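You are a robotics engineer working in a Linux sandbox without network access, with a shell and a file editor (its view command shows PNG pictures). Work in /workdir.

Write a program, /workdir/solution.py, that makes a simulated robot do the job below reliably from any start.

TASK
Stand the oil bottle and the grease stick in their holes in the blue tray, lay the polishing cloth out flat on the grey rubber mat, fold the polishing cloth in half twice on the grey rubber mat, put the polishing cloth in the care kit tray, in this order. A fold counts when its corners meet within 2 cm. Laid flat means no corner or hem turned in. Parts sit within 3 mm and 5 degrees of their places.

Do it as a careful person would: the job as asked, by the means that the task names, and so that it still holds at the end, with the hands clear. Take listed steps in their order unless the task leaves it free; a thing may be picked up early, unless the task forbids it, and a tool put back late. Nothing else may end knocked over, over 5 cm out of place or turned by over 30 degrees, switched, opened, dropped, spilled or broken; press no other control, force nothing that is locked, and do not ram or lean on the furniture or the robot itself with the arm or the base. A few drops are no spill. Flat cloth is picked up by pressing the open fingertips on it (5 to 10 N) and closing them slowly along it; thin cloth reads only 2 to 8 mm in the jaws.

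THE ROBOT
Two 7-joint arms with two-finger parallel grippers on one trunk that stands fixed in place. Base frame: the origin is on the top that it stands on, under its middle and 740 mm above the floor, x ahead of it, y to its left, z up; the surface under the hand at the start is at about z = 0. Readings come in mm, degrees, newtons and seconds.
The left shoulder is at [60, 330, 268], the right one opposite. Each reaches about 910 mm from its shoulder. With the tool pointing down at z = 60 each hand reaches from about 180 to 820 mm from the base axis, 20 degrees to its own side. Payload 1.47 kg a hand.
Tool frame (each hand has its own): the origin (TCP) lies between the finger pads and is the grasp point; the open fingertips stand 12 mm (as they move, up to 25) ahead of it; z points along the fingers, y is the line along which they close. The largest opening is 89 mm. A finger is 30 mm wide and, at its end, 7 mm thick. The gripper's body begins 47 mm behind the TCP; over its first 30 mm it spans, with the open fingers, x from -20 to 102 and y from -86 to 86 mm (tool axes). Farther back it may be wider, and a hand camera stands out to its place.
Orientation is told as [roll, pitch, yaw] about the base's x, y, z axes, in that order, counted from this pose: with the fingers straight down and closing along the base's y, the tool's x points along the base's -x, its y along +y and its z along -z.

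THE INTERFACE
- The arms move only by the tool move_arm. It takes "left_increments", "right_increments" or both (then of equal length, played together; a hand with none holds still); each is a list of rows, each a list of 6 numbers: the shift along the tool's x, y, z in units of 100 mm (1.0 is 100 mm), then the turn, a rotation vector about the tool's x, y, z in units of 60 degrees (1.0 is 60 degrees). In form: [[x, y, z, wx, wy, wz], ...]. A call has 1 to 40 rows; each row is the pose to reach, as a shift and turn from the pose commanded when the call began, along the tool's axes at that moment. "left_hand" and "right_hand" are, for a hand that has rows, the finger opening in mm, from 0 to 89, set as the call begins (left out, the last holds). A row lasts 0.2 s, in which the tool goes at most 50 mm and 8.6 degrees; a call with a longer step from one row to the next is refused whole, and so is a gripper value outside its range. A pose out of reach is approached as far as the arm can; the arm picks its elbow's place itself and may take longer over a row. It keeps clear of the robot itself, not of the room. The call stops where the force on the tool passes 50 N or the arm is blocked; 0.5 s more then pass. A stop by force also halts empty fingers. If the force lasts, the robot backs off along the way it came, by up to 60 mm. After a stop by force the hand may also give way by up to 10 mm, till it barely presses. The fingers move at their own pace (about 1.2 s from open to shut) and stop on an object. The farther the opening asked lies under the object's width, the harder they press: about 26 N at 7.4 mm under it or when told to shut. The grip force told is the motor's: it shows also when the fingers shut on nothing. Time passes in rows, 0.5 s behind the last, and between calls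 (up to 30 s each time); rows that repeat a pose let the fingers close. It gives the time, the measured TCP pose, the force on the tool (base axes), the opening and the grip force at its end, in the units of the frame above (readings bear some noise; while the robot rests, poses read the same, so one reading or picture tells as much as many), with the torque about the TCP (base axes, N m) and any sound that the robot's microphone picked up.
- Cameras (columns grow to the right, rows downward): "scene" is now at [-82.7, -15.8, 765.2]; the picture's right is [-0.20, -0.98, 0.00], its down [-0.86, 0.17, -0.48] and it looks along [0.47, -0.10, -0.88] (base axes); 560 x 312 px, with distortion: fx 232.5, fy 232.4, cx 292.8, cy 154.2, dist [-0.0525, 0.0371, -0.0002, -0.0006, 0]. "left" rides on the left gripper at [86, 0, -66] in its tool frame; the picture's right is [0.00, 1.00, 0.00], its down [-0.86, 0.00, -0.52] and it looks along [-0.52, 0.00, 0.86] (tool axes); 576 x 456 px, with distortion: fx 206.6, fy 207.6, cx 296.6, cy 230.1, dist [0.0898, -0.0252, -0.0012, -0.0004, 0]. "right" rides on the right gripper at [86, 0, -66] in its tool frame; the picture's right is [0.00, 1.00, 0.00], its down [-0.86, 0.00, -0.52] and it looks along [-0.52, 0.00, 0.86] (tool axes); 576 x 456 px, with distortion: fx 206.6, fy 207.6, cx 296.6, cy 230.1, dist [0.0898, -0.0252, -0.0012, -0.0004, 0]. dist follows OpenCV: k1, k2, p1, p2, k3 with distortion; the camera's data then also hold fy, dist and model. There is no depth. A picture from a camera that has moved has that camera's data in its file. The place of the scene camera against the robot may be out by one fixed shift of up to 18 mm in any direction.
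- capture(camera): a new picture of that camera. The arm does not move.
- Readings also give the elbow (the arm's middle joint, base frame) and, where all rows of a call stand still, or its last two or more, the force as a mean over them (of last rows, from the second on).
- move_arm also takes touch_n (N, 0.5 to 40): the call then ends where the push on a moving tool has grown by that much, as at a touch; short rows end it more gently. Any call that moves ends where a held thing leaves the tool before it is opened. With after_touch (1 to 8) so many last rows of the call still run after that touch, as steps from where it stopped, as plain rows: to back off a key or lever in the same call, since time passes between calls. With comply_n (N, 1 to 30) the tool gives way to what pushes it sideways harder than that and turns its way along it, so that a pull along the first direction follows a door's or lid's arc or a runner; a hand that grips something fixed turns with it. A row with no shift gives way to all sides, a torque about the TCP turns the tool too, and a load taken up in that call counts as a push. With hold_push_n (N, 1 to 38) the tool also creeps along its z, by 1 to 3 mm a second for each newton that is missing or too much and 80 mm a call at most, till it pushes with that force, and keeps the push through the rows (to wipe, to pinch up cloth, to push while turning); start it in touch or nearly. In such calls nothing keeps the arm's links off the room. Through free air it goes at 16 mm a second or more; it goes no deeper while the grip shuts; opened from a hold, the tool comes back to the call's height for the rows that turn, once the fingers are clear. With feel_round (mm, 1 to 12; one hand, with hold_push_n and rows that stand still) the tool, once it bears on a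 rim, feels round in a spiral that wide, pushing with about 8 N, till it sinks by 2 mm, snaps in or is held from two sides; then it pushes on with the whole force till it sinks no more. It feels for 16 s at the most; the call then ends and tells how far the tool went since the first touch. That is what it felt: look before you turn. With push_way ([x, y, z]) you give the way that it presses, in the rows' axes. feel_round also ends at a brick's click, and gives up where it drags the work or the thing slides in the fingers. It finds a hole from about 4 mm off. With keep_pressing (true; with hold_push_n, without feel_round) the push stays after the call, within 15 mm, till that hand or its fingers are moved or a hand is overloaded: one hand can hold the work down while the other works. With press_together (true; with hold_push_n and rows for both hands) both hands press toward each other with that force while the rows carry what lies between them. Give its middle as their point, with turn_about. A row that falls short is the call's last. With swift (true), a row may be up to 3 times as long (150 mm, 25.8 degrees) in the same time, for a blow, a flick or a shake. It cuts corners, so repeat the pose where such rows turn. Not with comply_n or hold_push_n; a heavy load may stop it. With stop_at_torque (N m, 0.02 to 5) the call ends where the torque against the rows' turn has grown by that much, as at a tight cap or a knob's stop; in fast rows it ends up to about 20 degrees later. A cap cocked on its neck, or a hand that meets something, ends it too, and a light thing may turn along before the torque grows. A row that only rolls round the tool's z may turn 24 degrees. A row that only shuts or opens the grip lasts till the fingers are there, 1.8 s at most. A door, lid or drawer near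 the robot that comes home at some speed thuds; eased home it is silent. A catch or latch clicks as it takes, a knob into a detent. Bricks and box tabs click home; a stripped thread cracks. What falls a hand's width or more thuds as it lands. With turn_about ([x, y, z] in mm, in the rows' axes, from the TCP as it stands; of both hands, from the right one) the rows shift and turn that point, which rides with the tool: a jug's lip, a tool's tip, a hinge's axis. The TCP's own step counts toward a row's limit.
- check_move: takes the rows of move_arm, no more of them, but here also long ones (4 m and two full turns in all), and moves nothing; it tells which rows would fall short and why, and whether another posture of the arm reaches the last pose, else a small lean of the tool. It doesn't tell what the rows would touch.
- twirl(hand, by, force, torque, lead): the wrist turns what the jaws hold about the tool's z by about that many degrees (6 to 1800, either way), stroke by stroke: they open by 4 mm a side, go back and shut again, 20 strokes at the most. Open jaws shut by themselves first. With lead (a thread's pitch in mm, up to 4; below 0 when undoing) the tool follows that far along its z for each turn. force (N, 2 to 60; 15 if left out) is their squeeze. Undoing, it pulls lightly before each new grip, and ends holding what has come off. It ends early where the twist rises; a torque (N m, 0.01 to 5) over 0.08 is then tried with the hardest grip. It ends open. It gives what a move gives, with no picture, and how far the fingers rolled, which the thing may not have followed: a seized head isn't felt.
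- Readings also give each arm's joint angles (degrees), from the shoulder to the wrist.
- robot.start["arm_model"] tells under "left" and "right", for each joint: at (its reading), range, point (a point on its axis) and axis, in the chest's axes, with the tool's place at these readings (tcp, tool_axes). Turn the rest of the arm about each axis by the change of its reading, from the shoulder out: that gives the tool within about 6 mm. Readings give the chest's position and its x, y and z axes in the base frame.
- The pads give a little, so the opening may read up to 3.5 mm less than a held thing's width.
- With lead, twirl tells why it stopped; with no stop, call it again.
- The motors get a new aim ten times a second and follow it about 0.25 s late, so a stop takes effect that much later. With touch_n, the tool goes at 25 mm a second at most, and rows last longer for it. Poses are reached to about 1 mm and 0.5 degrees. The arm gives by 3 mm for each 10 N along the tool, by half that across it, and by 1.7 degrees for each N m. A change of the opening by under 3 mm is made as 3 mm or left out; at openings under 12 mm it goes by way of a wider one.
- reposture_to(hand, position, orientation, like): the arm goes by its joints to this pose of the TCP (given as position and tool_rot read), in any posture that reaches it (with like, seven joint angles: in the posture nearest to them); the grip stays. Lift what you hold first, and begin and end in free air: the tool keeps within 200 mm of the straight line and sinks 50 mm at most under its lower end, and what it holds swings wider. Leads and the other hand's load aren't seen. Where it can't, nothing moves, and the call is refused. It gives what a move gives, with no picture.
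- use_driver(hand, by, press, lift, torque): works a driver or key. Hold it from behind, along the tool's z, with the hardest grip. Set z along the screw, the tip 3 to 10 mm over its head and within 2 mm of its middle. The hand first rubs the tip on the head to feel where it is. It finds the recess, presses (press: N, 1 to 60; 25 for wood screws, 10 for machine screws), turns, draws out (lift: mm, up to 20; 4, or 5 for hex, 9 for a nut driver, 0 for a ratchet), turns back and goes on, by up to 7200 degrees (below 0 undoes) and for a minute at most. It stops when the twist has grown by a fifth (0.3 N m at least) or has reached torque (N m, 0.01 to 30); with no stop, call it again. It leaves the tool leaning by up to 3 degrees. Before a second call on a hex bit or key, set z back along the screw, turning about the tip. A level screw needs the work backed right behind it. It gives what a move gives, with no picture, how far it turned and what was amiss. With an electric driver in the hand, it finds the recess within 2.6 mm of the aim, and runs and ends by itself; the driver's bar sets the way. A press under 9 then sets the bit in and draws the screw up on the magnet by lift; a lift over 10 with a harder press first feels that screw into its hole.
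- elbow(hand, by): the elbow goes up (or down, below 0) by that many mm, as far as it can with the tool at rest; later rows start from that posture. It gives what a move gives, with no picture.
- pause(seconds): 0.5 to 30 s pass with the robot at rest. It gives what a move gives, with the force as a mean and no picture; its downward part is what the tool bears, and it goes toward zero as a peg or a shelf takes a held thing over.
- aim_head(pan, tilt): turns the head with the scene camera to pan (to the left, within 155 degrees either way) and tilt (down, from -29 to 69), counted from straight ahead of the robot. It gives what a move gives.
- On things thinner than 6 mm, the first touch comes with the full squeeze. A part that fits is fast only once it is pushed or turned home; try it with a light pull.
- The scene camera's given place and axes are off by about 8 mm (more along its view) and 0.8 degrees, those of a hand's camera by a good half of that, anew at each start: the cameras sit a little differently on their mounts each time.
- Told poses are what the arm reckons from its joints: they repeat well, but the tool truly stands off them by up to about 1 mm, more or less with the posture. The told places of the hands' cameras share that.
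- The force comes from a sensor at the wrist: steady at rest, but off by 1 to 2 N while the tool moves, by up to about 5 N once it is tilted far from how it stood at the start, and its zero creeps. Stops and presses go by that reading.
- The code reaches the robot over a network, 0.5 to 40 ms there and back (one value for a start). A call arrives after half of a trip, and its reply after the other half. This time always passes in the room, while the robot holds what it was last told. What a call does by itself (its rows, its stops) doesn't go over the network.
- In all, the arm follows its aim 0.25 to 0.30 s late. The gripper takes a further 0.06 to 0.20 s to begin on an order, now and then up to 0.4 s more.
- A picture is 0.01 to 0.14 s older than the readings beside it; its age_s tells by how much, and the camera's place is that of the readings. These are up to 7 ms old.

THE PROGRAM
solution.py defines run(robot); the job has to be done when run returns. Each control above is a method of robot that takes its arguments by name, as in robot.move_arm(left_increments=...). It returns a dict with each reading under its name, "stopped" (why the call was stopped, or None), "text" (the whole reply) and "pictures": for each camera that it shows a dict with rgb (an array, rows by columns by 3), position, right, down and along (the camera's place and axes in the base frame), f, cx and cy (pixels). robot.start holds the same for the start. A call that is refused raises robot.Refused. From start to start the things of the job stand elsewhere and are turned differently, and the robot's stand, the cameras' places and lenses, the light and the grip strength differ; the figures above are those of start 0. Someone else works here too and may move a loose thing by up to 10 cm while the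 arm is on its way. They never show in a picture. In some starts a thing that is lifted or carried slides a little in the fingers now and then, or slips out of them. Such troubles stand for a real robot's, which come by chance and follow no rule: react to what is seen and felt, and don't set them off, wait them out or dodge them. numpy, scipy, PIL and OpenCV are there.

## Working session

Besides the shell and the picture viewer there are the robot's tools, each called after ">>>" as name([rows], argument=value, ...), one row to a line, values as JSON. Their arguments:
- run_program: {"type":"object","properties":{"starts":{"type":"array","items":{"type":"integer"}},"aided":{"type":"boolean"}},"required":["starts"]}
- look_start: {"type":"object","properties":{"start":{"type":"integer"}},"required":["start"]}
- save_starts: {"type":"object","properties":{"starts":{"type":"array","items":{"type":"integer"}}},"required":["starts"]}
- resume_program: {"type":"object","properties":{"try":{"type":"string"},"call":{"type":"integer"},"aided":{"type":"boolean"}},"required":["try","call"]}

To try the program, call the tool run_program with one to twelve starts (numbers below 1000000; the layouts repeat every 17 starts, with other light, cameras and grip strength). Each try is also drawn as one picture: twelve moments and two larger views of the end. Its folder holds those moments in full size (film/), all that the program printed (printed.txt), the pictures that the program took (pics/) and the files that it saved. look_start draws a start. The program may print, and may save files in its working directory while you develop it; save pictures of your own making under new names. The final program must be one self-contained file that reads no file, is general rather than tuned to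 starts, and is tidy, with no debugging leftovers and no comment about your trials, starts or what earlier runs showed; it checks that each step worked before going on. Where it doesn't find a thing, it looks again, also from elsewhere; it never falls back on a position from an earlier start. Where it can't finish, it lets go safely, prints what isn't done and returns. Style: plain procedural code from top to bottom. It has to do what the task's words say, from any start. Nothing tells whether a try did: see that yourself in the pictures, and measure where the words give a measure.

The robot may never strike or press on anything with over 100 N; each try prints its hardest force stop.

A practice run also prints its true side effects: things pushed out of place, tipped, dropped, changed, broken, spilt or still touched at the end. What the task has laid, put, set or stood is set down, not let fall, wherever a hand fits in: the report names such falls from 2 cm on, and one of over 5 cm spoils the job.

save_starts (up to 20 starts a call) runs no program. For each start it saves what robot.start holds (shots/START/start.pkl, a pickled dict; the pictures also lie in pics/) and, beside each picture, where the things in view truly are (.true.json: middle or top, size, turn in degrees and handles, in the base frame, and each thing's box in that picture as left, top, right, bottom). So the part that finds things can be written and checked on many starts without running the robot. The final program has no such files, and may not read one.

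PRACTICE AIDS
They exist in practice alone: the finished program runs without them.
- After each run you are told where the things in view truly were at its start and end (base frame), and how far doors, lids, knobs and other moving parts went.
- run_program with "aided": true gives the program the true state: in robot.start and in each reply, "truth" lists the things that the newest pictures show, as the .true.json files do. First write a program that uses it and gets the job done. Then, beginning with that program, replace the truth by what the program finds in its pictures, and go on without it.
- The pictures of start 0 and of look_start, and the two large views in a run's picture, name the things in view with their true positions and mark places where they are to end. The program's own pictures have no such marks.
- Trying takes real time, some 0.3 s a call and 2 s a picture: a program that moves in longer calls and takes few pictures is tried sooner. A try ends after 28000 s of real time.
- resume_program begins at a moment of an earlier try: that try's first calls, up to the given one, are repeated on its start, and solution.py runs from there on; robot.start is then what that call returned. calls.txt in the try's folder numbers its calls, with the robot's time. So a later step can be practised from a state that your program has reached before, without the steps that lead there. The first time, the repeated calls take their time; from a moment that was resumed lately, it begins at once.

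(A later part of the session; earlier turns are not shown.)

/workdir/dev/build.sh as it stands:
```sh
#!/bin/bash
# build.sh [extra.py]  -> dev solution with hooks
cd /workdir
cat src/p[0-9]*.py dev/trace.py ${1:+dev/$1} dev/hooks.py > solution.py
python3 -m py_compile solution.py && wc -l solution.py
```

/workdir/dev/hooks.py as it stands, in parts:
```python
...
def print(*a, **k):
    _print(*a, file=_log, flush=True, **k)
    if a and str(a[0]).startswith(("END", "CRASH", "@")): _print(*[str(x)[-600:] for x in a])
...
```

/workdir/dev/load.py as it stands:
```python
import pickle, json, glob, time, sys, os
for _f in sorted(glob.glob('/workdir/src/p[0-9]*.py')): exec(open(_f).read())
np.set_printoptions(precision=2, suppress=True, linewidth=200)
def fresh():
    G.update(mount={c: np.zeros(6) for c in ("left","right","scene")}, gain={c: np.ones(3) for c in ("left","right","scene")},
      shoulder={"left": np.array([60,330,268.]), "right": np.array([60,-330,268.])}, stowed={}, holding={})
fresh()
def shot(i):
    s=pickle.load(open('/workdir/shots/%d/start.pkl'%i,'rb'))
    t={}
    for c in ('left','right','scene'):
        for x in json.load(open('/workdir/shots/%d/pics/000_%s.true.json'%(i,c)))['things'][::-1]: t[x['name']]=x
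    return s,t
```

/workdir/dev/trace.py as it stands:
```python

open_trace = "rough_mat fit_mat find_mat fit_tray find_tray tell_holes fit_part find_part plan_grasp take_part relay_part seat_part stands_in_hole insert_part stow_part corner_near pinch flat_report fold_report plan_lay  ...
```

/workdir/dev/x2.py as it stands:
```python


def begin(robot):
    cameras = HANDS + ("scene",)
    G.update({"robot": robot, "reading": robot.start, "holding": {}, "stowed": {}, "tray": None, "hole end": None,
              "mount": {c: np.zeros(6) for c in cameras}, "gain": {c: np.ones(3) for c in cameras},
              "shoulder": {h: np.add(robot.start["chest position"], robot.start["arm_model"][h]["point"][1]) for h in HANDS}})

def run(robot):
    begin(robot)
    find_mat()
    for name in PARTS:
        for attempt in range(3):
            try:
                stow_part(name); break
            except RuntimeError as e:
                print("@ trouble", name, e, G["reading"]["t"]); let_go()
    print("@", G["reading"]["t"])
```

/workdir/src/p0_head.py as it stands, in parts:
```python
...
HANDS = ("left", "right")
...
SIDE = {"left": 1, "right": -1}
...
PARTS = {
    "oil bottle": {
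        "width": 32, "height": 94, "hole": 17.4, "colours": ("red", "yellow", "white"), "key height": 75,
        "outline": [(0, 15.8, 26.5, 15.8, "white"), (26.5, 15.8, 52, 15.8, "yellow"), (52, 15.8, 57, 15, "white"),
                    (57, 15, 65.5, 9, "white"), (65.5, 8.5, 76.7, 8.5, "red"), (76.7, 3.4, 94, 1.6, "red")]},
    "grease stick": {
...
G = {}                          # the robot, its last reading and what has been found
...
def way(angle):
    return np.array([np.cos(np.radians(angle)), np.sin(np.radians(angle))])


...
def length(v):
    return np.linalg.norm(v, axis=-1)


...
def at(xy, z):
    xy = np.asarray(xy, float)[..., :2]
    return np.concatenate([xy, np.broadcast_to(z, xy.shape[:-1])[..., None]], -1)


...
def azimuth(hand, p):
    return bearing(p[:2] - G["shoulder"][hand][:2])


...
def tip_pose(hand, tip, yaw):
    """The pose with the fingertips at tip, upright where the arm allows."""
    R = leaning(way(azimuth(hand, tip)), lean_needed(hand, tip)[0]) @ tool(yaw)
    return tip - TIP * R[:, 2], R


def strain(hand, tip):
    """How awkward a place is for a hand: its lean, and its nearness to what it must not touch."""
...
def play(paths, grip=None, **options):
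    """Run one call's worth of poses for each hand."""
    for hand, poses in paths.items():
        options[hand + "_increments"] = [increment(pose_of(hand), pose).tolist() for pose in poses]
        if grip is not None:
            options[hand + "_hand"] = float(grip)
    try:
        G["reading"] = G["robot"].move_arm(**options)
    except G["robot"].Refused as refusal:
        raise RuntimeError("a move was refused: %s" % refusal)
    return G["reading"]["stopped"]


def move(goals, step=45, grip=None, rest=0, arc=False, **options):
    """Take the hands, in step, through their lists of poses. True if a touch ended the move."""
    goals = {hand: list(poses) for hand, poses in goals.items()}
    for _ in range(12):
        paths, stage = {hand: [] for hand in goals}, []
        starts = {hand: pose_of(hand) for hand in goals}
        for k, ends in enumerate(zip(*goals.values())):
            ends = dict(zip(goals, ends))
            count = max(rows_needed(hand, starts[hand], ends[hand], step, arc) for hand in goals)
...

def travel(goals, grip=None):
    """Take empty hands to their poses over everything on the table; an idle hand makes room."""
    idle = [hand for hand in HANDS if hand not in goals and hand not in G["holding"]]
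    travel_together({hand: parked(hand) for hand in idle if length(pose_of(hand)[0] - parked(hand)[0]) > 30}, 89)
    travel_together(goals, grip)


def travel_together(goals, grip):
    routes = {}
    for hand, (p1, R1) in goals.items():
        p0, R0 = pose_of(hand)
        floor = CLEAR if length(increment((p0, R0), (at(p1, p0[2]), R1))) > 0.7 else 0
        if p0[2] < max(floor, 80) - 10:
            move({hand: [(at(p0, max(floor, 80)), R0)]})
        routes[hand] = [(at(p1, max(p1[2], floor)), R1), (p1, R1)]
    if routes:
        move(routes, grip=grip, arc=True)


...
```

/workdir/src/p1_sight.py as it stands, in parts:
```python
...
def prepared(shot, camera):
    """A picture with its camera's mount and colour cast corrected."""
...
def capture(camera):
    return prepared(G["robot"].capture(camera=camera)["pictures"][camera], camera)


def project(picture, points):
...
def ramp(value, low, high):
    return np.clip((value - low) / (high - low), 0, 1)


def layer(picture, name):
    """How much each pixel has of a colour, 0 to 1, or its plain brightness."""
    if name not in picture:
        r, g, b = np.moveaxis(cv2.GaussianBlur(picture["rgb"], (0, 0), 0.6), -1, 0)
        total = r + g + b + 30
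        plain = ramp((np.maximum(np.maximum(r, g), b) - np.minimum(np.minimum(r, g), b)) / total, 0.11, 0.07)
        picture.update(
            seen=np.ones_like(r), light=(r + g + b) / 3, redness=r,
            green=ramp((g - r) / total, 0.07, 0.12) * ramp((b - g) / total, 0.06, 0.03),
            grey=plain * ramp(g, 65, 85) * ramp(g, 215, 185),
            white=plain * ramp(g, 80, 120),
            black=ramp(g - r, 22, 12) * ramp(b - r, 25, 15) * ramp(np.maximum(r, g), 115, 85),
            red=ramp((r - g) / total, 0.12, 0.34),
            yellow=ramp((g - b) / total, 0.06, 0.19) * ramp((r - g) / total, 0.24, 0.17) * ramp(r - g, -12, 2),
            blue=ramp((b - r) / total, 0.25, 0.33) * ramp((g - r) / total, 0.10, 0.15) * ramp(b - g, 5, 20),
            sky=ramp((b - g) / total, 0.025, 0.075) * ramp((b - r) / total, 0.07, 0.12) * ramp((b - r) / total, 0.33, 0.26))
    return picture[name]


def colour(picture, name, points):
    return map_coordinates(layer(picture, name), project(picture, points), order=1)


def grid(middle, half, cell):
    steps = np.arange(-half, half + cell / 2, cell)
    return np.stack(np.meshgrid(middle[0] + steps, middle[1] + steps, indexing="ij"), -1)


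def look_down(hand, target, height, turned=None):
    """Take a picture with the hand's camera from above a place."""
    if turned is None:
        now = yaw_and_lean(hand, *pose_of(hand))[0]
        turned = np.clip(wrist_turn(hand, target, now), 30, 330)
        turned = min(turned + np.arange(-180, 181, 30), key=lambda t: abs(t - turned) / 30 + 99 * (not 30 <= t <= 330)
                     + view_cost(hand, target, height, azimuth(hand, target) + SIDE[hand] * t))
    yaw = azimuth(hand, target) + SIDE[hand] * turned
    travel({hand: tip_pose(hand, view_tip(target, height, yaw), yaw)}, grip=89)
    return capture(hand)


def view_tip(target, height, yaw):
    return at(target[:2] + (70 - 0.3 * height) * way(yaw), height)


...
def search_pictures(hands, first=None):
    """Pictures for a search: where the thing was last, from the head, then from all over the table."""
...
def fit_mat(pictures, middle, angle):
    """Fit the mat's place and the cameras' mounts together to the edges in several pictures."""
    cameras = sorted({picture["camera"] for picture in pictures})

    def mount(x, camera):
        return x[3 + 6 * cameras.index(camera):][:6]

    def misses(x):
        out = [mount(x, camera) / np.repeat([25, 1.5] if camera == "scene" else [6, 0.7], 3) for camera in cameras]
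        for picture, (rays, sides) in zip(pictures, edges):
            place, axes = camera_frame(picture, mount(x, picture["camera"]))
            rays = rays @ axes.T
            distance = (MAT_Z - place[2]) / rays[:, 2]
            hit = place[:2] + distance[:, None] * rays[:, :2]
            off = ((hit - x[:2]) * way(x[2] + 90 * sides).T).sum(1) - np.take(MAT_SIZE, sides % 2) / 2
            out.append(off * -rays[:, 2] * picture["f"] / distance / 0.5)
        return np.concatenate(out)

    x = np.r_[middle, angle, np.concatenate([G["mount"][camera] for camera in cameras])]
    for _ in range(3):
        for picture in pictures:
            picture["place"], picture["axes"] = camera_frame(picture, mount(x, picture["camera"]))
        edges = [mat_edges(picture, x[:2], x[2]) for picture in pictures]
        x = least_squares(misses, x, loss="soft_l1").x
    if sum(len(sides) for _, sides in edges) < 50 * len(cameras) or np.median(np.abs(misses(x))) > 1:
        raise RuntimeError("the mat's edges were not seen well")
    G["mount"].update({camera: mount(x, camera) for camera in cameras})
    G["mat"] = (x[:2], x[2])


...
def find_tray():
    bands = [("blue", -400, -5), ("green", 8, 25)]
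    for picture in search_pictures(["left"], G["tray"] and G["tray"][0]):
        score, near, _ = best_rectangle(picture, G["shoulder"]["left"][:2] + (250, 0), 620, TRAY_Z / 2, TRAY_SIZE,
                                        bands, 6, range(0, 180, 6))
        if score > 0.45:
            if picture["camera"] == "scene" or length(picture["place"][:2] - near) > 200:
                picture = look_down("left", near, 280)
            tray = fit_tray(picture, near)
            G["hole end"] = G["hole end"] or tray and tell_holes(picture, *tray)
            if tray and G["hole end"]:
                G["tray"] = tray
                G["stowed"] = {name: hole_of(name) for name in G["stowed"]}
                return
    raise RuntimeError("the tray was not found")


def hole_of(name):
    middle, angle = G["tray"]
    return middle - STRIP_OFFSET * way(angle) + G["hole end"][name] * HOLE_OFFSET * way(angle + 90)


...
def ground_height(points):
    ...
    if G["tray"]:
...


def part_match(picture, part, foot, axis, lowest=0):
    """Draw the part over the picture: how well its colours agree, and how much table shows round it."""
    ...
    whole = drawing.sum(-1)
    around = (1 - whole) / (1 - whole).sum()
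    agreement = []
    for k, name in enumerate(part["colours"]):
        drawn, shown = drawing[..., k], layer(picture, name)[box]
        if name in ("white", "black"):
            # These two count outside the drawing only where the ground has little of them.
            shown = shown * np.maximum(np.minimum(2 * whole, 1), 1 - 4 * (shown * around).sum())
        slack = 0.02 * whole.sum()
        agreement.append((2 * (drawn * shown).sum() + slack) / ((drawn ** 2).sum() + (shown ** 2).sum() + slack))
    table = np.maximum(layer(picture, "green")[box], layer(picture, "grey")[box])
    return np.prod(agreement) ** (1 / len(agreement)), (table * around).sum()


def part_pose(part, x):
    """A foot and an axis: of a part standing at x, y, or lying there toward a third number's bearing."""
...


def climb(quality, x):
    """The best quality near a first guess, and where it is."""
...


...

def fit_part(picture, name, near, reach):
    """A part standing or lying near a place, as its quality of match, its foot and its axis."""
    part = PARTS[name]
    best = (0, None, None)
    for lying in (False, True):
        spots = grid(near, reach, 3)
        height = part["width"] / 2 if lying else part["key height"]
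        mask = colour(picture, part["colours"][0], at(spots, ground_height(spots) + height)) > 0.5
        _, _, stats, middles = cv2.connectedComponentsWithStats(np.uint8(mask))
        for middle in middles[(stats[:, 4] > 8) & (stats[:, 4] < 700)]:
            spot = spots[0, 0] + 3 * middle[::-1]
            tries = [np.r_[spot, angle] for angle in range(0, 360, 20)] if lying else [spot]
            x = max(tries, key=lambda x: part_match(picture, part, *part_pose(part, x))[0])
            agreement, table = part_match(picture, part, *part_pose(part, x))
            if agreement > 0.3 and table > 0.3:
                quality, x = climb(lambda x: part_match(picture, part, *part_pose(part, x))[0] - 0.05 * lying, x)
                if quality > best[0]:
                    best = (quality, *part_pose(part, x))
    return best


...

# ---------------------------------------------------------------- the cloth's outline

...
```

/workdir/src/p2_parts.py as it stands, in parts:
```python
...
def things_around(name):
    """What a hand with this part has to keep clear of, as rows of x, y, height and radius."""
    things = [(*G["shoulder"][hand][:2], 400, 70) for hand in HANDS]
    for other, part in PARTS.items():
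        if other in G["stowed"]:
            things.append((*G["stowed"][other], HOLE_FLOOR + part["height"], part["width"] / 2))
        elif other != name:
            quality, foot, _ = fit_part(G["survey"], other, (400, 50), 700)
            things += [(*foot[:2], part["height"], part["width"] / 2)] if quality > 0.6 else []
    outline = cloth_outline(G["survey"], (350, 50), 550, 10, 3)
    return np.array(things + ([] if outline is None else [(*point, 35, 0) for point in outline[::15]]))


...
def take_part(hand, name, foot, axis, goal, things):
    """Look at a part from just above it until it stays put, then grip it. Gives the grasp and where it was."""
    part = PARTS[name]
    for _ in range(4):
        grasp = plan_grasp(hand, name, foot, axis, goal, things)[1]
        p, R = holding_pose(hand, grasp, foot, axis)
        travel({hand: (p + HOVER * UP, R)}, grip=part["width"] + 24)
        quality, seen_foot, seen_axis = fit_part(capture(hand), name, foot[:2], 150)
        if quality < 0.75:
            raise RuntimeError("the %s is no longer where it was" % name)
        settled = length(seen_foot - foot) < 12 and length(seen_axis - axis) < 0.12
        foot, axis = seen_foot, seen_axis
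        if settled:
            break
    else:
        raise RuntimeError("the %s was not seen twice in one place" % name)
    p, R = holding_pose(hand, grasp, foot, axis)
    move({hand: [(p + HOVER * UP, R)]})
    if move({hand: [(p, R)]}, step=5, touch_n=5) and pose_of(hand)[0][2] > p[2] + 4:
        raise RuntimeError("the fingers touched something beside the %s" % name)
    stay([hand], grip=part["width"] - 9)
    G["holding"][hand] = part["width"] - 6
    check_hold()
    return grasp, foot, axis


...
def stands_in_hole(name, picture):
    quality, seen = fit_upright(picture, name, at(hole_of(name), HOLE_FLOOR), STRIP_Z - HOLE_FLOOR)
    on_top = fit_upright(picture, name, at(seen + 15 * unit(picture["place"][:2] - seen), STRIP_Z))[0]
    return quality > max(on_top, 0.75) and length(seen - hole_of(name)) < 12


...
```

View /workdir/tmp/a.png

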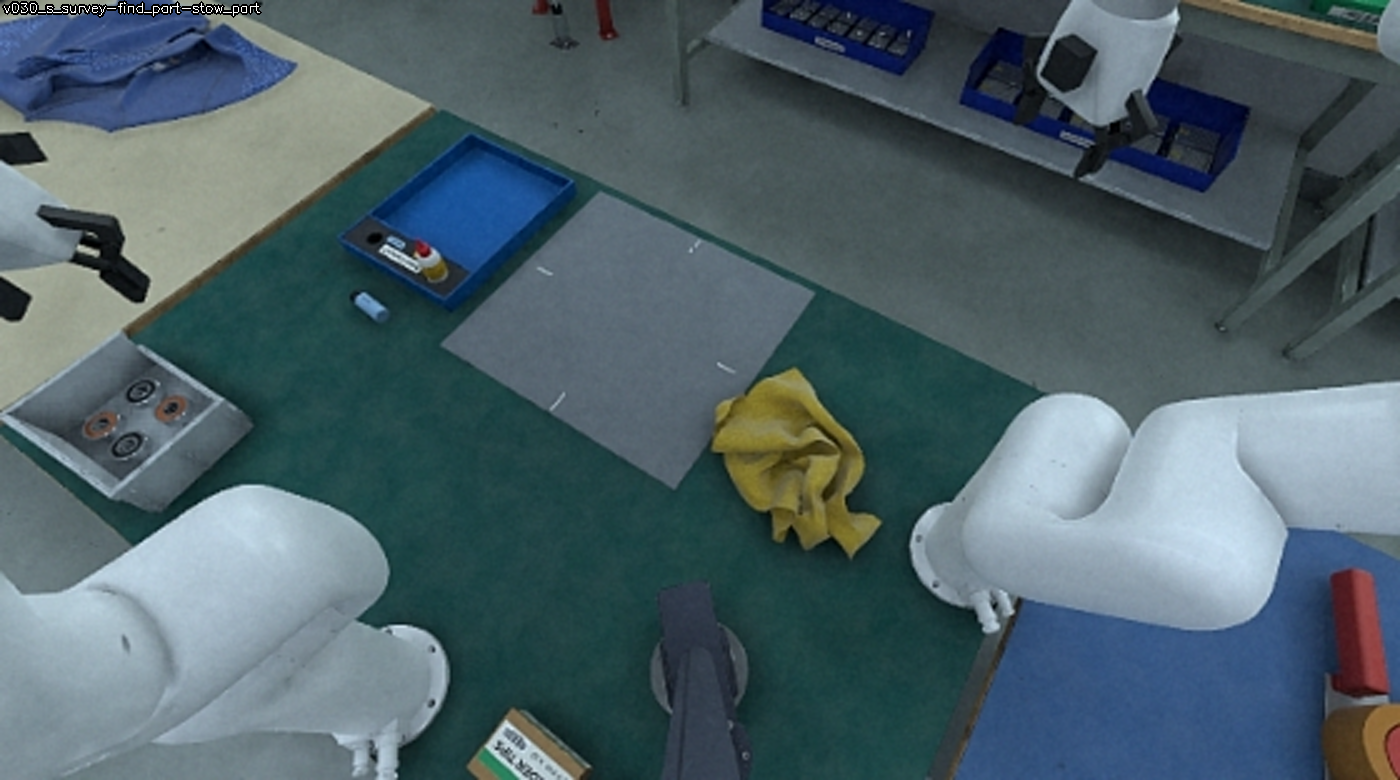

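```bash
cd /workdir; cat > tmp/t11.py <<'E'
exec(open('/workdir/dev/load.py').read())
d=pickle.load(open(glob.glob('runs/038_start27/v030*')[0],'rb')); G.update(d['G']); pic=prepared(d['pic'],d['cam'])
print(G['gain'], d['all']['grease stick'])
r,c=project(pic,np.array([594,378,11.])).round().astype(int)
np.set_printoptions(precision=1)
print(pic['rgb'][r-1:r+2,c-8:c+8:2].round().astype(int).tolist())
print(layer(pic,'sky')[r-6:r+7,c-9:c+10]); print(layer(pic,'black')[r-6:r+7,c-9:c+10])
for a in range(0,360,20): print(a,np.array(part_match(pic,PARTS['grease stick'],*part_pose(PARTS['grease stick'],np.r_[np.array([594,378])-8*way(a),a]))),end=' ')
E
python3 tmp/t11.py
```

```text
{'left': array([1.  , 1.05, 1.08]), 'right': array([1.05, 1.1 , 1.14]), 'scene': array([1.41, 1.26, 1.19])} {'name': 'grease stick', 'centre': [594.0, 378.0, 11.0], 'size': [22.0, 22.0, 64.0], 'yaw': 130.0, 'tilt': 90, 'foot_top_z': [-2.0, 24.0]}
[[[38, 72, 72], [100, 132, 148], [137, 175, 211], [151, 187, 227], [153, 192, 227], [161, 196, 223], [31, 69, 84], [21, 53, 57]], [[38, 77, 74], [30, 67, 78], [126, 160, 187], [137, 173, 211], [151, 192, 230], [162, 202, 236], [143, 175, 197], [20, 54, 64]], [[38, 76, 74], [20, 59, 63], [61, 96, 115], [126, 163, 193], [140, 180, 217], [160, 198, 235], [175, 208, 235], [75, 105, 117]]]
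[[0.  0.  0.  0.  0.1 0.3 0.3 0.2 0.  0.  0.  0.  0.  0.  0.  0.  0.  0.  0. ]
 [0.  0.  0.  0.7 0.7 0.3 0.1 0.2 0.4 0.3 0.  0.  0.  0.  0.  0.  0.  0.  0. ]
 [0.  0.  0.7 0.7 0.2 0.2 0.3 0.2 0.4 0.5 0.5 0.  0.  0.  0.  0.  0.  0.  0. ]
 [0.  0.3 0.9 0.5 0.3 0.6 0.7 0.7 0.4 0.4 0.5 0.4 0.  0.  0.  0.  0.  0.  0. ]
 [0.  0.  0.5 0.4 0.5 0.7 0.8 0.9 0.8 0.5 0.5 0.4 0.5 0.2 0.  0.  0.  0.  0. ]
 [0.  0.  0.2 0.4 0.6 0.7 0.8 0.9 0.8 0.7 0.5 0.4 0.4 0.5 0.5 0.  0.  0.  0. ]
 [0.  0.  0.  0.4 0.6 0.7 0.8 0.8 0.8 0.8 0.7 0.5 0.3 0.3 0.4 0.4 0.  0.  0. ]
 [0.  0.  0.  0.  0.5 0.7 0.7 0.7 0.8 0.8 0.7 0.6 0.4 0.2 0.2 0.3 0.1 0.  0. ]
 [0.  0.  0.  0.  0.  0.4 0.6 0.6 0.7 0.8 0.8 0.7 0.7 0.7 0.7 0.5 0.2 0.  0. ]
 [0.  0.  0.  0.  0.  0.  0.1 0.4 0.6 0.7 0.7 0.8 1.  1.  1.  0.7 0.3 0.  0. ]
 [0.  0.  0.  0.  0.  0.  0.  0.  0.5 0.6 0.6 0.8 1.  1.  0.9 0.7 0.3 0.  0. ]
 [0.  0.  0.  0.  0.  0.  0.  0.  0.  0.5 0.5 0.6 0.7 0.7 0.6 0.4 0.1 0.  0. ]
 [0.  0.  0.  0.  0.  0.  0.  0.  0.  0.  0.2 0.3 0.3 0.2 0.2 0.  0.  0.  0. ]]
[[0. 0. 0. 0. 0. 0. 0. 0. 0. 0. 0. 0. 0. 0. 0. 0. 0. 0. 0.]
 [0. 0. 0. 0. 0. 0. 0. 0. 0. 0. 0. 0. 0. 0. 0. 0. 0. 0. 0.]
 [0. 0. 0. 0. 0. 0. 0. 0. 0. 0. 0. 0. 0. 0. 0. 0. 0. 0. 0.]
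 [0. 0. 0. 0. 0. 0. 0. 0. 0. 0. 0. 0. 0. 0. 0. 0. 0. 0. 0.]
 [0. 0. 0. 0. 0. 0. 0. 0. 0. 0. 0. 0. 0. 0. 0. 0. 0. 0. 0.]
 [0. 0. 0. 0. 0. 0. 0. 0. 0. 0. 0. 0. 0. 0. 0. 0. 0. 0. 0.]
 [0. 0. 0. 0. 0. 0. 0. 0. 0. 0. 0. 0. 0. 0. 0. 0. 0. 0. 0.]
 [0. 0. 0. 0. 0. 0. 0. 0. 0. 0. 0. 0. 0. 0. 0. 0. 0. 0. 0.]
 [0. 0. 0. 0. 0. 0. 0. 0. 0. 0. 0. 0. 0. 0. 0. 0. 0. 0. 0.]
 [0. 0. 0. 0. 0. 0. 0. 0. 0. 0. 0. 0. 0. 0. 0. 0. 0. 0. 0.]
 [0. 0. 0. 0. 0. 0. 0. 0. 0. 0. 0. 0. 0. 0. 0. 0. 0. 0. 0.]
 [0. 0. 0. 0. 0. 0. 0. 0. 0. 0. 0. 0. 0. 0. 0. 0. 0. 0. 0.]
 [0. 0. 0. 0. 0. 0. 0. 0. 0. 0. 0. 0. 0. 0. 0. 0. 0. 0. 0.]]
0 [0.3 0.8] 20 [0.4 0.9] 40 [0.4 0.9] 60 [0.4 0.9] 80 [0.3 0.9] 100 [0.3 0.9] 120 [0.2 0.9] 140 [0.2 0.8] 160 [0.2 0.8] 180 [0.2 0.9] 200 [0.2 0.9] 220 [0.2 0.9] 240 [0.2 0.9] 260 [0.2 0.9] 280 [0.2 0.9] 300 [0.3 0.8] 320 [0.2 0.8] 340 [0.3 0.8] 
```

```bash
cd /workdir; python3 - <<'E'
s=open('src/p1_sight.py').read()
s=s.replace('''sky=ramp((b - g) / total, 0.025, 0.075) * ramp((b - r) / total, 0.07, 0.12) * ramp((b - r) / total, 0.33, 0.26))''','''sky=ramp((b - g) / total, 0.02, 0.06) * ramp(b, 55, 90)
            * ramp((b - r) / total, 0.06, 0.10) * ramp((b - r) / total, 0.33, 0.26))''')
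s=s.replace("slack = 0.02 * whole.sum()","slack = 0.02 * whole.sum() + 4")
a=s.index('def fit_part('); b=s.index("# ---------------------------------------------------------------- the cloth's outline")
s=s[:a]+'''def sightings(picture, name, near=(400, 50), reach=700):
    """What may be the part, standing or lying, best first: each its quality of match, foot and axis."""
    part = PARTS[name]
    spots = grid(near, reach, 3)
    reachable = np.minimum(*(length(spots - G["shoulder"][hand][:2]) for hand in HANDS)) < 820
    found = []
    for lying in (False, True):
        height = part["width"] / 2 if lying else part["key height"]
        mask = reachable & (colour(picture, part["colours"][0], at(spots, ground_height(spots) + height)) > 0.5)
        _, _, stats, middles = cv2.connectedComponentsWithStats(np.uint8(mask))
        for middle in middles[(stats[:, 4] > 8) & (stats[:, 4] < 700)]:
            spot = spots[0, 0] + 3 * middle[::-1]
            tries = [np.r_[spot, angle] for angle in range(0, 360, 20)] if lying else [spot]
            x = max(tries, key=lambda x: part_match(picture, part, *part_pose(part, x))[0])
            agreement, table = part_match(picture, part, *part_pose(part, x))
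            if agreement > 0.3 and table > 0.3:
                quality, x = climb(lambda x: part_match(picture, part, *part_pose(part, x))[0] - 0.03 * lying, x)
                found.append((quality, *part_pose(part, x)))
    return sorted(found, key=lambda sighting: -sighting[0]) + [(0, None, None)]


def nearer_hand(place):
    return min(HANDS, key=lambda hand: strain(hand, at(place, 100)) + length(place[:2] - G["shoulder"][hand][:2]) / 10)


def find_part(name):
    """A part's foot and axis. What is not seen plainly gets a closer look."""
    looked_at = []
    for picture in search_pictures(("right", "left")):
        for quality, foot, axis in sightings(picture, name)[:3]:
            if 0.45 < quality < 0.84 and all(length(foot - place) > 60 for place in looked_at):
                looked_at.append(foot)
                hand = nearer_hand(foot)
                aside = foot[:2] + 100 * way(azimuth(hand, foot) - SIDE[hand] * 30)
                quality, foot, axis = sightings(look_down(hand, aside, 190, 150), name, foot[:2], 130)[0]
            if quality >= 0.84:
                return foot, axis
    raise RuntimeError("the %s was not found" % name)


'''+s[b:]
s=s.replace('''                G["tray"] = tray
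''','''                G["tray"], G["tray picture"] = tray, picture
''')
s=s.replace('''    travel({hand: tip_pose(hand, view_tip(target, height, yaw), yaw)}, grip=89)''','''    travel({hand: tip_pose(hand, view_tip(target, height, yaw), yaw)}, grip=89, exact=False)''')
open('src/p1_sight.py','w').write(s)
s=open('src/p2_parts.py').read()
s=s.replace('fit_part(G["survey"], other, (400, 50), 700)','sightings(G["survey"], other)[0]').replace('fit_part(capture(hand), name, foot[:2], 150)','sightings(capture(hand), name, foot[:2], 150)[0]').replace("if quality < 0.75:\n            raise RuntimeError(\"the %s is no","if quality < 0.8:\n            raise RuntimeError(\"the %s is no")
s=s.replace("return quality > max(on_top, 0.75) and length(seen - hole_of(name)) < 12","return quality > max(on_top, 0.7) and length(seen - hole_of(name)) < 12")
open('src/p2_parts.py','w').write(s)
s=open('src/p0_head.py').read()
s=s.replace('def move(goals, step=45, grip=None, rest=0, arc=False, **options):','def move(goals, step=45, grip=None, rest=0, arc=False, exact=True, **options):')
s=s.replace('''        else:
            for hand, poses in paths.items():
                miss''','''        elif exact:
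            for hand, poses in paths.items():
                miss''')
s=s.replace('def travel(goals, grip=None):','def travel(goals, **options):').replace('''> 30}, 89)
    travel_together(goals, grip)''','''> 30}, grip=89)
    travel_together(goals, **options)''').replace('def travel_together(goals, grip):','def travel_together(goals, **options):').replace('move(routes, grip=grip, arc=True)','move(routes, arc=True, **options)')
open('src/p0_head.py','w').write(s)
E
cat > tmp/t3.py <<'E'
exec(open('/workdir/dev/load.py').read())
TN={"oil bottle":"rail oil bottle","grease stick":"grease stick"}
for f in sorted(glob.glob('runs/038_*/v*.pkl')):
    if 'mat' in f or 'seat' in f: continue
    d=pickle.load(open(f,'rb')); G.update(d['G']); pic=prepared(d['pic'],d['cam'])
    for n in PARTS:
        T=d['all'][TN[n]]; t=np.array(T['centre'],float)
        if T['foot_top_z'][0]==6: continue
        S=sightings(pic,n)[:-1]
        good=[s for s in S if length((s[1]+s[2]*PARTS[n]['height']/2-t)[:2])<15 and (s[2][2]==0)==(T['tilt']>60)]
        bad=[s for s in S if length((s[1]+s[2]*PARTS[n]['height']/2-t)[:2])>70]
        if (bad and bad[0][0]>0.72) or (d['cam']=='scene' and (not good or good[0][0]<0.84)) or (good and S[0] is not good[0]) or ('take' in f and good and good[0][0]<0.9):
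            print(f[9:32],n[:3],'tilt',T['tilt'],'good %.2f'%(good[0][0] if good else 0),'best %.2f'%(S[0][0] if S else 0),'bad',('%.2f %s %s'%bad[0]) if bad else '')
E
python3 tmp/t3.py; sed -i 's/ fit_part / held_offset /' dev/trace.py
```

```text
start1/v017_r_take_part gre tilt 0 good 0.99 best 0.99 bad 0.77 [-323.15 -137.65   11.  ] [ 0.61 -0.79  0.  ]
start12/v028_l_find_par gre tilt 0 good 0.89 best 0.89 bad 0.75 [641.7  183.25  15.  ] [-0.27  0.96  0.  ]
start12/v033_l_find_par gre tilt 0 good 0.39 best 0.75 bad 0.49 [-260.82  397.1     0.  ] [0. 0. 1.]
start27/v014_l_find_tra gre tilt 0 good 0.00 best 0.80 bad 0.80 [  48.09 -452.51   11.  ] [-0.96  0.28  0.  ]
start27/v019_r_take_par gre tilt 0 good 0.99 best 0.99 bad 0.77 [-316.86  -59.32   11.  ] [ 0.83 -0.55  0.  ]
start27/v022_s_survey-f gre tilt 90 good 0.71 best 0.71 bad 0.48 [801.26  69.17  11.  ] [0.78 0.63 0.  ]
start27/v027_l_take_par gre tilt 90 good 0.94 best 0.94 bad 0.78 [-281.76 -109.32   11.  ] [0.99 0.12 0.  ]
start27/v030_s_survey-f gre tilt 90 good 0.61 best 0.61 bad 0.48 [800.41  67.78  11.  ] [0.76 0.65 0.  ]
start3/v008_s_survey-fi gre tilt 0 good 0.78 best 0.78 bad 
start3/v010_s_survey-fi gre tilt 0 good 0.94 best 0.94 bad 0.77 [ -35.91 -459.73   11.  ] [-0.33  0.94  0.  ]
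start3/v014_l_stow_part gre tilt 0 good 0.00 best 0.81 bad 0.81 [-313.11  392.42   11.  ] [ 0.1  -0.99  0.  ]
start3/v015_s_survey-fi gre tilt 0 good 0.94 best 0.94 bad 0.77 [ -35.95 -460.01   11.  ] [-0.31  0.95  0.  ]
start3/v019_s_survey-fi gre tilt 0 good 0.95 best 0.95 bad 0.79 [ -36.   -459.93   11.  ] [-0.32  0.95  0.  ]
start5/v016_l_take_part gre tilt 0 good 0.00 best 0.79 bad 0.79 [160.78 748.14  11.  ] [ 0.28 -0.96  0.  ]
start5/v018_l_stow_part gre tilt 0 good 0.00 best 0.73 bad 0.73 [ 72.83 640.97  11.  ] [-0.5  -0.87  0.  ]
start8/v016_r_find_part gre tilt 0 good 0.96 best 0.96 bad 0.75 [-287.76  -21.95   11.  ] [0.55 0.84 0.  ]
start8/v017_l_find_part gre tilt 0 good 0.00 best 0.72 bad 0.72 [654.43 191.98  15.  ] [-0.57  0.82  0.  ]
start8/v024_l_find_part gre tilt 0 good 0.00 best 0.76 bad 0.76 [657.39 193.12  15.  ] [-0.58  0.82  0.  ]
start8/v032_l_find_tray gre tilt 0 good 0.00 best 0.83 bad 0.83 [ 160.19 -578.42   11.  ] [0.26 0.96 0.  ]
```

```bash
cd /workdir; python3 - <<'E'
s=open('src/p1_sight.py').read()
s=s.replace('''    reachable = np.minimum(*(length(spots - G["shoulder"][hand][:2]) for hand in HANDS)) < 820
''','''    reachable = (spots[..., 0] > 30) & (np.minimum(*(length(spots - G["shoulder"][hand][:2]) for hand in HANDS)) < 820)
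''').replace("if 0.45 < quality < 0.84 and","if 0.45 < quality < 0.88 and").replace("if quality >= 0.84:","if quality >= 0.86:")
open('src/p1_sight.py','w').write(s)
E
sed -i 's/range(3):/range(5):/' dev/x2.py; dev/build.sh x2.py
```

```text
992 solution.py
```

>>> run_program(starts=[27,5,8,2,4,6,7,9], aided=true)

```text
start 27: the program ran to its end; ended at 187 s after 95 calls; force stops 0; side effects: none; picture: runs/039_start27/film.png
truly, at the start (base frame, mm): rail oil bottle middle [284.0, -412.0, 47.0], turned 117.0 degrees; grease stick middle [319.0, -365.0, 32.0], turned -125.0 degrees; polishing cloth middle [210.0, -163.0, 17.0], its own corners [[133.0, -238.0, 1.0], [137.0, -117.0, 1.0], [326.0, -133.0, 3.0], [357.0, -206.0, 1.0]], 31% lying open; grey rubber mat top [491.0, 4.0, 3.0], turned 45.0 degrees; care kit tray top [767.0, 223.0, 4.0], turned 45.0 degrees
truly, at the end (base frame, mm): rail oil bottle middle [617.0, 278.0, 53.0], turned -138.0 degrees; grease stick middle [713.0, 374.0, 38.0], turned -38.0 degrees; polishing cloth middle [210.0, -163.0, 17.0], its own corners [[133.0, -238.0, 1.0], [137.0, -117.0, 1.0], [326.0, -133.0, 3.0], [357.0, -206.0, 1.0]], 31% lying open; grey rubber mat top [491.0, 4.0, 3.0], turned 45.0 degrees; care kit tray top [767.0, 223.0, 4.0], turned 45.0 degrees; care kit tray middle [746.0, 244.0, 15.0], turned 45.0 degrees; ball bearing middle [469.0, 623.0, 11.0], turned 52.0 degrees; ball bearing middle [506.0, 668.0, 11.0], turned 43.0 degrees; spare bearing bin middle [445.0, 644.0, 35.0], turned 47.0 degrees; ball bearing middle [423.0, 665.0, 11.0], turned 46.0 degrees; ball bearing middle [462.0, 705.0, 11.0], turned 42.0 degrees
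@ trouble oil bottle the right hand lost its hold 56.0
@ trouble grease stick the grease stick has slid in the fingers 149.1
@ 186.6
END C [[133,-238,1],[137,-117,1],[326,-133,3],[357,-206,1]] top 56 open 0.31 r [617 278  53] t0 g [713 374  38] t0 real 306

start 5: the program ran to its end; ended at 154 s after 77 calls; force stops 0; side effects: none; picture: runs/039_start5/film.png
truly, at the start (base frame, mm): rail oil bottle middle [328.0, -231.0, 47.0], turned 63.0 degrees; grease stick middle [249.0, -431.0, 32.0], turned 11.0 degrees; polishing cloth middle [151.0, -128.0, 20.0], its own corners [[69.0, -194.0, 1.0], [106.0, -78.0, 1.0], [282.0, -141.0, 6.0], [219.0, -255.0, 1.0]], 30% lying open; grey rubber mat top [421.0, 4.0, 3.0], turned 45.0 degrees; care kit tray top [696.0, 223.0, 4.0], turned 45.0 degrees
truly, at the end (base frame, mm): rail oil bottle middle [547.0, 277.0, 53.0], turned 120.0 degrees; grease stick middle [642.0, 374.0, 38.0], turned 128.0 degrees; polishing cloth middle [151.0, -128.0, 20.0], its own corners [[69.0, -194.0, 1.0], [106.0, -78.0, 1.0], [282.0, -141.0, 6.0], [219.0, -255.0, 1.0]], 30% lying open; grey rubber mat top [421.0, 4.0, 3.0], turned 45.0 degrees; care kit tray top [697.0, 223.0, 4.0], turned 45.0 degrees; care kit tray middle [675.0, 244.0, 15.0], turned 45.0 degrees; ball bearing middle [435.0, 668.0, 11.0], turned 43.0 degrees; spare bearing bin middle [375.0, 644.0, 35.0], turned 47.0 degrees; ball bearing middle [314.0, 620.0, 11.0], turned 52.0 degrees
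@ 153.5
END C [[69,-194,1],[106,-78,1],[282,-141,6],[219,-255,1]] top 61 open 0.30 r [547 277  53] t0 g [642 374  38] t0 real 223

start 8: the program ran to its end; ended at 160 s after 76 calls; force stops 0; side effects: none; picture: runs/039_start8/film.png
truly, at the start (base frame, mm): rail oil bottle middle [296.0, -363.0, 47.0], turned -149.0 degrees; grease stick middle [366.0, -320.0, 32.0], turned -125.0 degrees; polishing cloth middle [203.0, -164.0, 20.0], its own corners [[122.0, -221.0, 1.0], [141.0, -112.0, 1.0], [316.0, -171.0, 1.0], [338.0, -253.0, 1.0]], 29% lying open; grey rubber mat top [491.0, 4.0, 3.0], turned 45.0 degrees; care kit tray top [767.0, 223.0, 4.0], turned 45.0 degrees; care kit tray middle [746.0, 244.0, 15.0], turned 45.0 degrees
truly, at the end (base frame, mm): rail oil bottle middle [617.0, 277.0, 53.0], turned -59.0 degrees; grease stick middle [712.0, 373.0, 38.0], turned -37.0 degrees; polishing cloth middle [203.0, -164.0, 20.0], its own corners [[122.0, -221.0, 1.0], [141.0, -112.0, 1.0], [316.0, -171.0, 1.0], [338.0, -253.0, 1.0]], 29% lying open; grey rubber mat top [491.0, 4.0, 3.0], turned 45.0 degrees; care kit tray top [767.0, 223.0, 4.0], turned 45.0 degrees; care kit tray middle [746.0, 244.0, 15.0], turned 45.0 degrees; ball bearing middle [469.0, 623.0, 11.0], turned 52.0 degrees; ball bearing middle [506.0, 668.0, 11.0], turned 43.0 degrees; spare bearing bin middle [445.0, 644.0, 35.0], turned 47.0 degrees; ball bearing middle [385.0, 620.0, 11.0], turned 52.0 degrees; ball bearing middle [423.0, 665.0, 11.0], turned 46.0 degrees
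@ 159.8
END C [[122,-221,1],[141,-112,1],[316,-171,1],[338,-253,1]] top 56 open 0.29 r [617 277  53] t0 g [712 373  38] t0 real 243

start 2: the program ran to its end; ended at 154 s after 77 calls; force stops 0; side effects: none; picture: runs/039_start2/film.png
truly, at the start (base frame, mm): rail oil bottle middle [335.0, -291.0, 47.0], turned 10.0 degrees; grease stick middle [269.0, -391.0, 32.0], turned 32.0 degrees; polishing cloth middle [149.0, -114.0, 21.0], its own corners [[71.0, -188.0, 1.0], [102.0, -72.0, 1.0], [257.0, -110.0, 4.0], [263.0, -213.0, 1.0]], 30% lying open; grey rubber mat top [421.0, 4.0, 3.0], turned 45.0 degrees; care kit tray top [696.0, 223.0, 4.0], turned 45.0 degrees; care kit tray middle [675.0, 244.0, 15.0], turned 45.0 degrees
truly, at the end (base frame, mm): rail oil bottle middle [547.0, 278.0, 53.0], turned 81.0 degrees; grease stick middle [642.0, 374.0, 38.0], turned 136.0 degrees; polishing cloth middle [149.0, -114.0, 21.0], its own corners [[71.0, -188.0, 1.0], [102.0, -72.0, 1.0], [257.0, -110.0, 4.0], [263.0, -213.0, 1.0]], 30% lying open; grey rubber mat top [421.0, 4.0, 3.0], turned 45.0 degrees; care kit tray top [697.0, 223.0, 4.0], turned 45.0 degrees; care kit tray middle [676.0, 244.0, 15.0], turned 45.0 degrees; ball bearing middle [398.0, 623.0, 11.0], turned 52.0 degrees; ball bearing middle [435.0, 668.0, 11.0], turned 43.0 degrees; spare bearing bin middle [375.0, 644.0, 35.0], turned 47.0 degrees; ball bearing middle [314.0, 620.0, 11.0], turned 52.0 degrees
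@ 154.2
END C [[71,-188,1],[102,-72,1],[257,-110,4],[263,-213,1]] top 70 open 0.30 r [547 278  53] t0 g [642 374  38] t0 real 226

start 4: the program ran to its end; ended at 156 s after 81 calls; force stops 0; side effects: none; picture: runs/039_start4/film.png
truly, at the start (base frame, mm): rail oil bottle middle [424.0, -268.0, 47.0], turned 171.0 degrees; grease stick middle [254.0, -351.0, 32.0], turned 160.0 degrees; polishing cloth middle [185.0, -189.0, 21.0], its own corners [[85.0, -235.0, 1.0], [143.0, -126.0, 1.0], [287.0, -209.0, 1.0], [263.0, -322.0, 1.0]], 32% lying open; grey rubber mat top [491.0, 4.0, 3.0], turned 45.0 degrees; care kit tray top [767.0, 223.0, 4.0], turned 45.0 degrees
truly, at the end (base frame, mm): rail oil bottle middle [619.0, 277.0, 53.0], turned -119.0 degrees; grease stick middle [714.0, 374.0, 38.0], turned -105.0 degrees; polishing cloth middle [185.0, -189.0, 21.0], its own corners [[85.0, -235.0, 1.0], [143.0, -126.0, 1.0], [287.0, -209.0, 1.0], [263.0, -322.0, 1.0]], 32% lying open; grey rubber mat top [491.0, 4.0, 3.0], turned 45.0 degrees; care kit tray top [769.0, 223.0, 4.0], turned 45.0 degrees; care kit tray middle [748.0, 244.0, 15.0], turned 45.0 degrees; spare bearing bin middle [445.0, 643.0, 35.0], turned 47.0 degrees; ball bearing middle [385.0, 620.0, 11.0], turned 52.0 degrees; ball bearing middle [424.0, 665.0, 11.0], turned 46.0 degrees
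@ 156.3
END C [[85,-235,1],[143,-126,1],[287,-209,1],[263,-322,1]] top 66 open 0.32 r [619 277  53] t0 g [714 374  38] t0 real 229

start 6: the program ran to its end; ended at 187 s after 99 calls; force stops 0; side effects: none; picture: runs/039_start6/film.png
truly, at the start (base frame, mm): rail oil bottle middle [393.0, -293.0, 47.0], turned 39.0 degrees; grease stick middle [324.0, -353.0, 32.0], turned 163.0 degrees; polishing cloth middle [208.0, -165.0, 19.0], its own corners [[120.0, -215.0, 1.0], [166.0, -111.0, 1.0], [317.0, -199.0, 1.0], [258.0, -293.0, 1.0]], 30% lying open; grey rubber mat top [491.0, 4.0, 3.0], turned 45.0 degrees; care kit tray top [767.0, 223.0, 4.0], turned 45.0 degrees; care kit tray middle [746.0, 244.0, 15.0], turned 45.0 degrees
truly, at the end (base frame, mm): rail oil bottle middle [616.0, 278.0, 53.0], turned 113.0 degrees; grease stick middle [711.0, 376.0, 38.0], turned -105.0 degrees; polishing cloth middle [208.0, -165.0, 19.0], its own corners [[120.0, -215.0, 1.0], [166.0, -111.0, 1.0], [317.0, -199.0, 1.0], [258.0, -293.0, 1.0]], 30% lying open; grey rubber mat top [491.0, 4.0, 3.0], turned 45.0 degrees; care kit tray top [766.0, 225.0, 4.0], turned 46.0 degrees; care kit tray middle [745.0, 246.0, 15.0], turned 46.0 degrees; ball bearing middle [469.0, 623.0, 11.0], turned 52.0 degrees; ball bearing middle [506.0, 668.0, 11.0], turned 43.0 degrees; spare bearing bin middle [445.0, 644.0, 35.0], turned 47.0 degrees; ball bearing middle [385.0, 620.0, 11.0], turned 52.0 degrees; ball bearing middle [423.0, 665.0, 11.0], turned 46.0 degrees
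@ trouble grease stick the grease stick has slid in the fingers 151.2
@ 187.5
END C [[120,-215,1],[166,-111,1],[317,-199,1],[258,-293,1]] top 68 open 0.30 r [616 278  53] t0 g [711 376  38] t0 real 295

start 7: the program ran to its end; ended at 181 s after 96 calls; force stops 0; side effects: none; picture: runs/039_start7/film.png
truly, at the start (base frame, mm): rail oil bottle middle [389.0, -267.0, 47.0], turned 133.0 degrees; grease stick middle [273.0, -380.0, 32.0], turned -116.0 degrees; polishing cloth middle [200.0, -181.0, 23.0], its own corners [[94.0, -222.0, 1.0], [164.0, -114.0, 1.0], [308.0, -204.0, 1.0], [315.0, -289.0, 1.0]], 29% lying open; grey rubber mat top [491.0, 4.0, 3.0], turned 45.0 degrees; care kit tray top [767.0, 223.0, 4.0], turned 45.0 degrees; care kit tray middle [746.0, 244.0, 15.0], turned 45.0 degrees
truly, at the end (base frame, mm): rail oil bottle middle [616.0, 277.0, 53.0], turned -157.0 degrees; grease stick middle [711.0, 374.0, 38.0], turned -15.0 degrees; polishing cloth middle [200.0, -181.0, 23.0], its own corners [[94.0, -222.0, 1.0], [164.0, -114.0, 1.0], [308.0, -204.0, 1.0], [315.0, -289.0, 1.0]], 29% lying open; grey rubber mat top [491.0, 4.0, 3.0], turned 45.0 degrees; care kit tray top [767.0, 223.0, 4.0], turned 45.0 degrees; care kit tray middle [746.0, 244.0, 15.0], turned 45.0 degrees; ball bearing middle [469.0, 623.0, 11.0], turned 52.0 degrees; ball bearing middle [506.0, 668.0, 11.0], turned 43.0 degrees; spare bearing bin middle [445.0, 644.0, 35.0], turned 47.0 degrees; ball bearing middle [385.0, 620.0, 11.0], turned 52.0 degrees; ball bearing middle [423.0, 665.0, 11.0], turned 46.0 degrees
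@ trouble grease stick the grease stick has slid in the fingers 144.9
@ 180.8
END C [[94,-222,1],[164,-114,1],[308,-204,1],[315,-289,1]] top 71 open 0.29 r [616 277  53] t0 g [711 374  38] t0 real 287

start 9: the program ran to its end; ended at 158 s after 80 calls; force stops 0; side effects: none; picture: runs/039_start9/film.png
truly, at the start (base frame, mm): rail oil bottle middle [381.0, -262.0, 47.0], turned 49.0 degrees; grease stick middle [341.0, -375.0, 32.0], turned 75.0 degrees; polishing cloth middle [222.0, -111.0, 23.0], its own corners [[154.0, -186.0, 1.0], [157.0, -67.0, 1.0], [311.0, -87.0, 4.0], [229.0, -199.0, 4.0]], 29% lying open; grey rubber mat top [491.0, 4.0, 3.0], turned 45.0 degrees; care kit tray top [767.0, 223.0, 4.0], turned 45.0 degrees; care kit tray middle [746.0, 244.0, 15.0], turned 45.0 degrees
truly, at the end (base frame, mm): rail oil bottle middle [618.0, 277.0, 53.0], turned 113.0 degrees; grease stick middle [712.0, 374.0, 38.0], turned 167.0 degrees; polishing cloth middle [222.0, -111.0, 23.0], its own corners [[154.0, -186.0, 1.0], [157.0, -67.0, 1.0], [311.0, -87.0, 4.0], [229.0, -199.0, 4.0]], 29% lying open; grey rubber mat top [491.0, 4.0, 3.0], turned 45.0 degrees; care kit tray top [768.0, 224.0, 4.0], turned 45.0 degrees; care kit tray middle [746.0, 245.0, 15.0], turned 45.0 degrees; ball bearing middle [469.0, 623.0, 11.0], turned 52.0 degrees; spare bearing bin middle [445.0, 644.0, 35.0], turned 47.0 degrees; ball bearing middle [385.0, 620.0, 11.0], turned 52.0 degrees; ball bearing middle [423.0, 665.0, 11.0], turned 46.0 degrees
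@ 158.3
END C [[154,-186,1],[157,-67,1],[311,-87,4],[229,-199,4]] top 70 open 0.29 r [618 277  53] t0 g [712 374  38] t0 real 250
```

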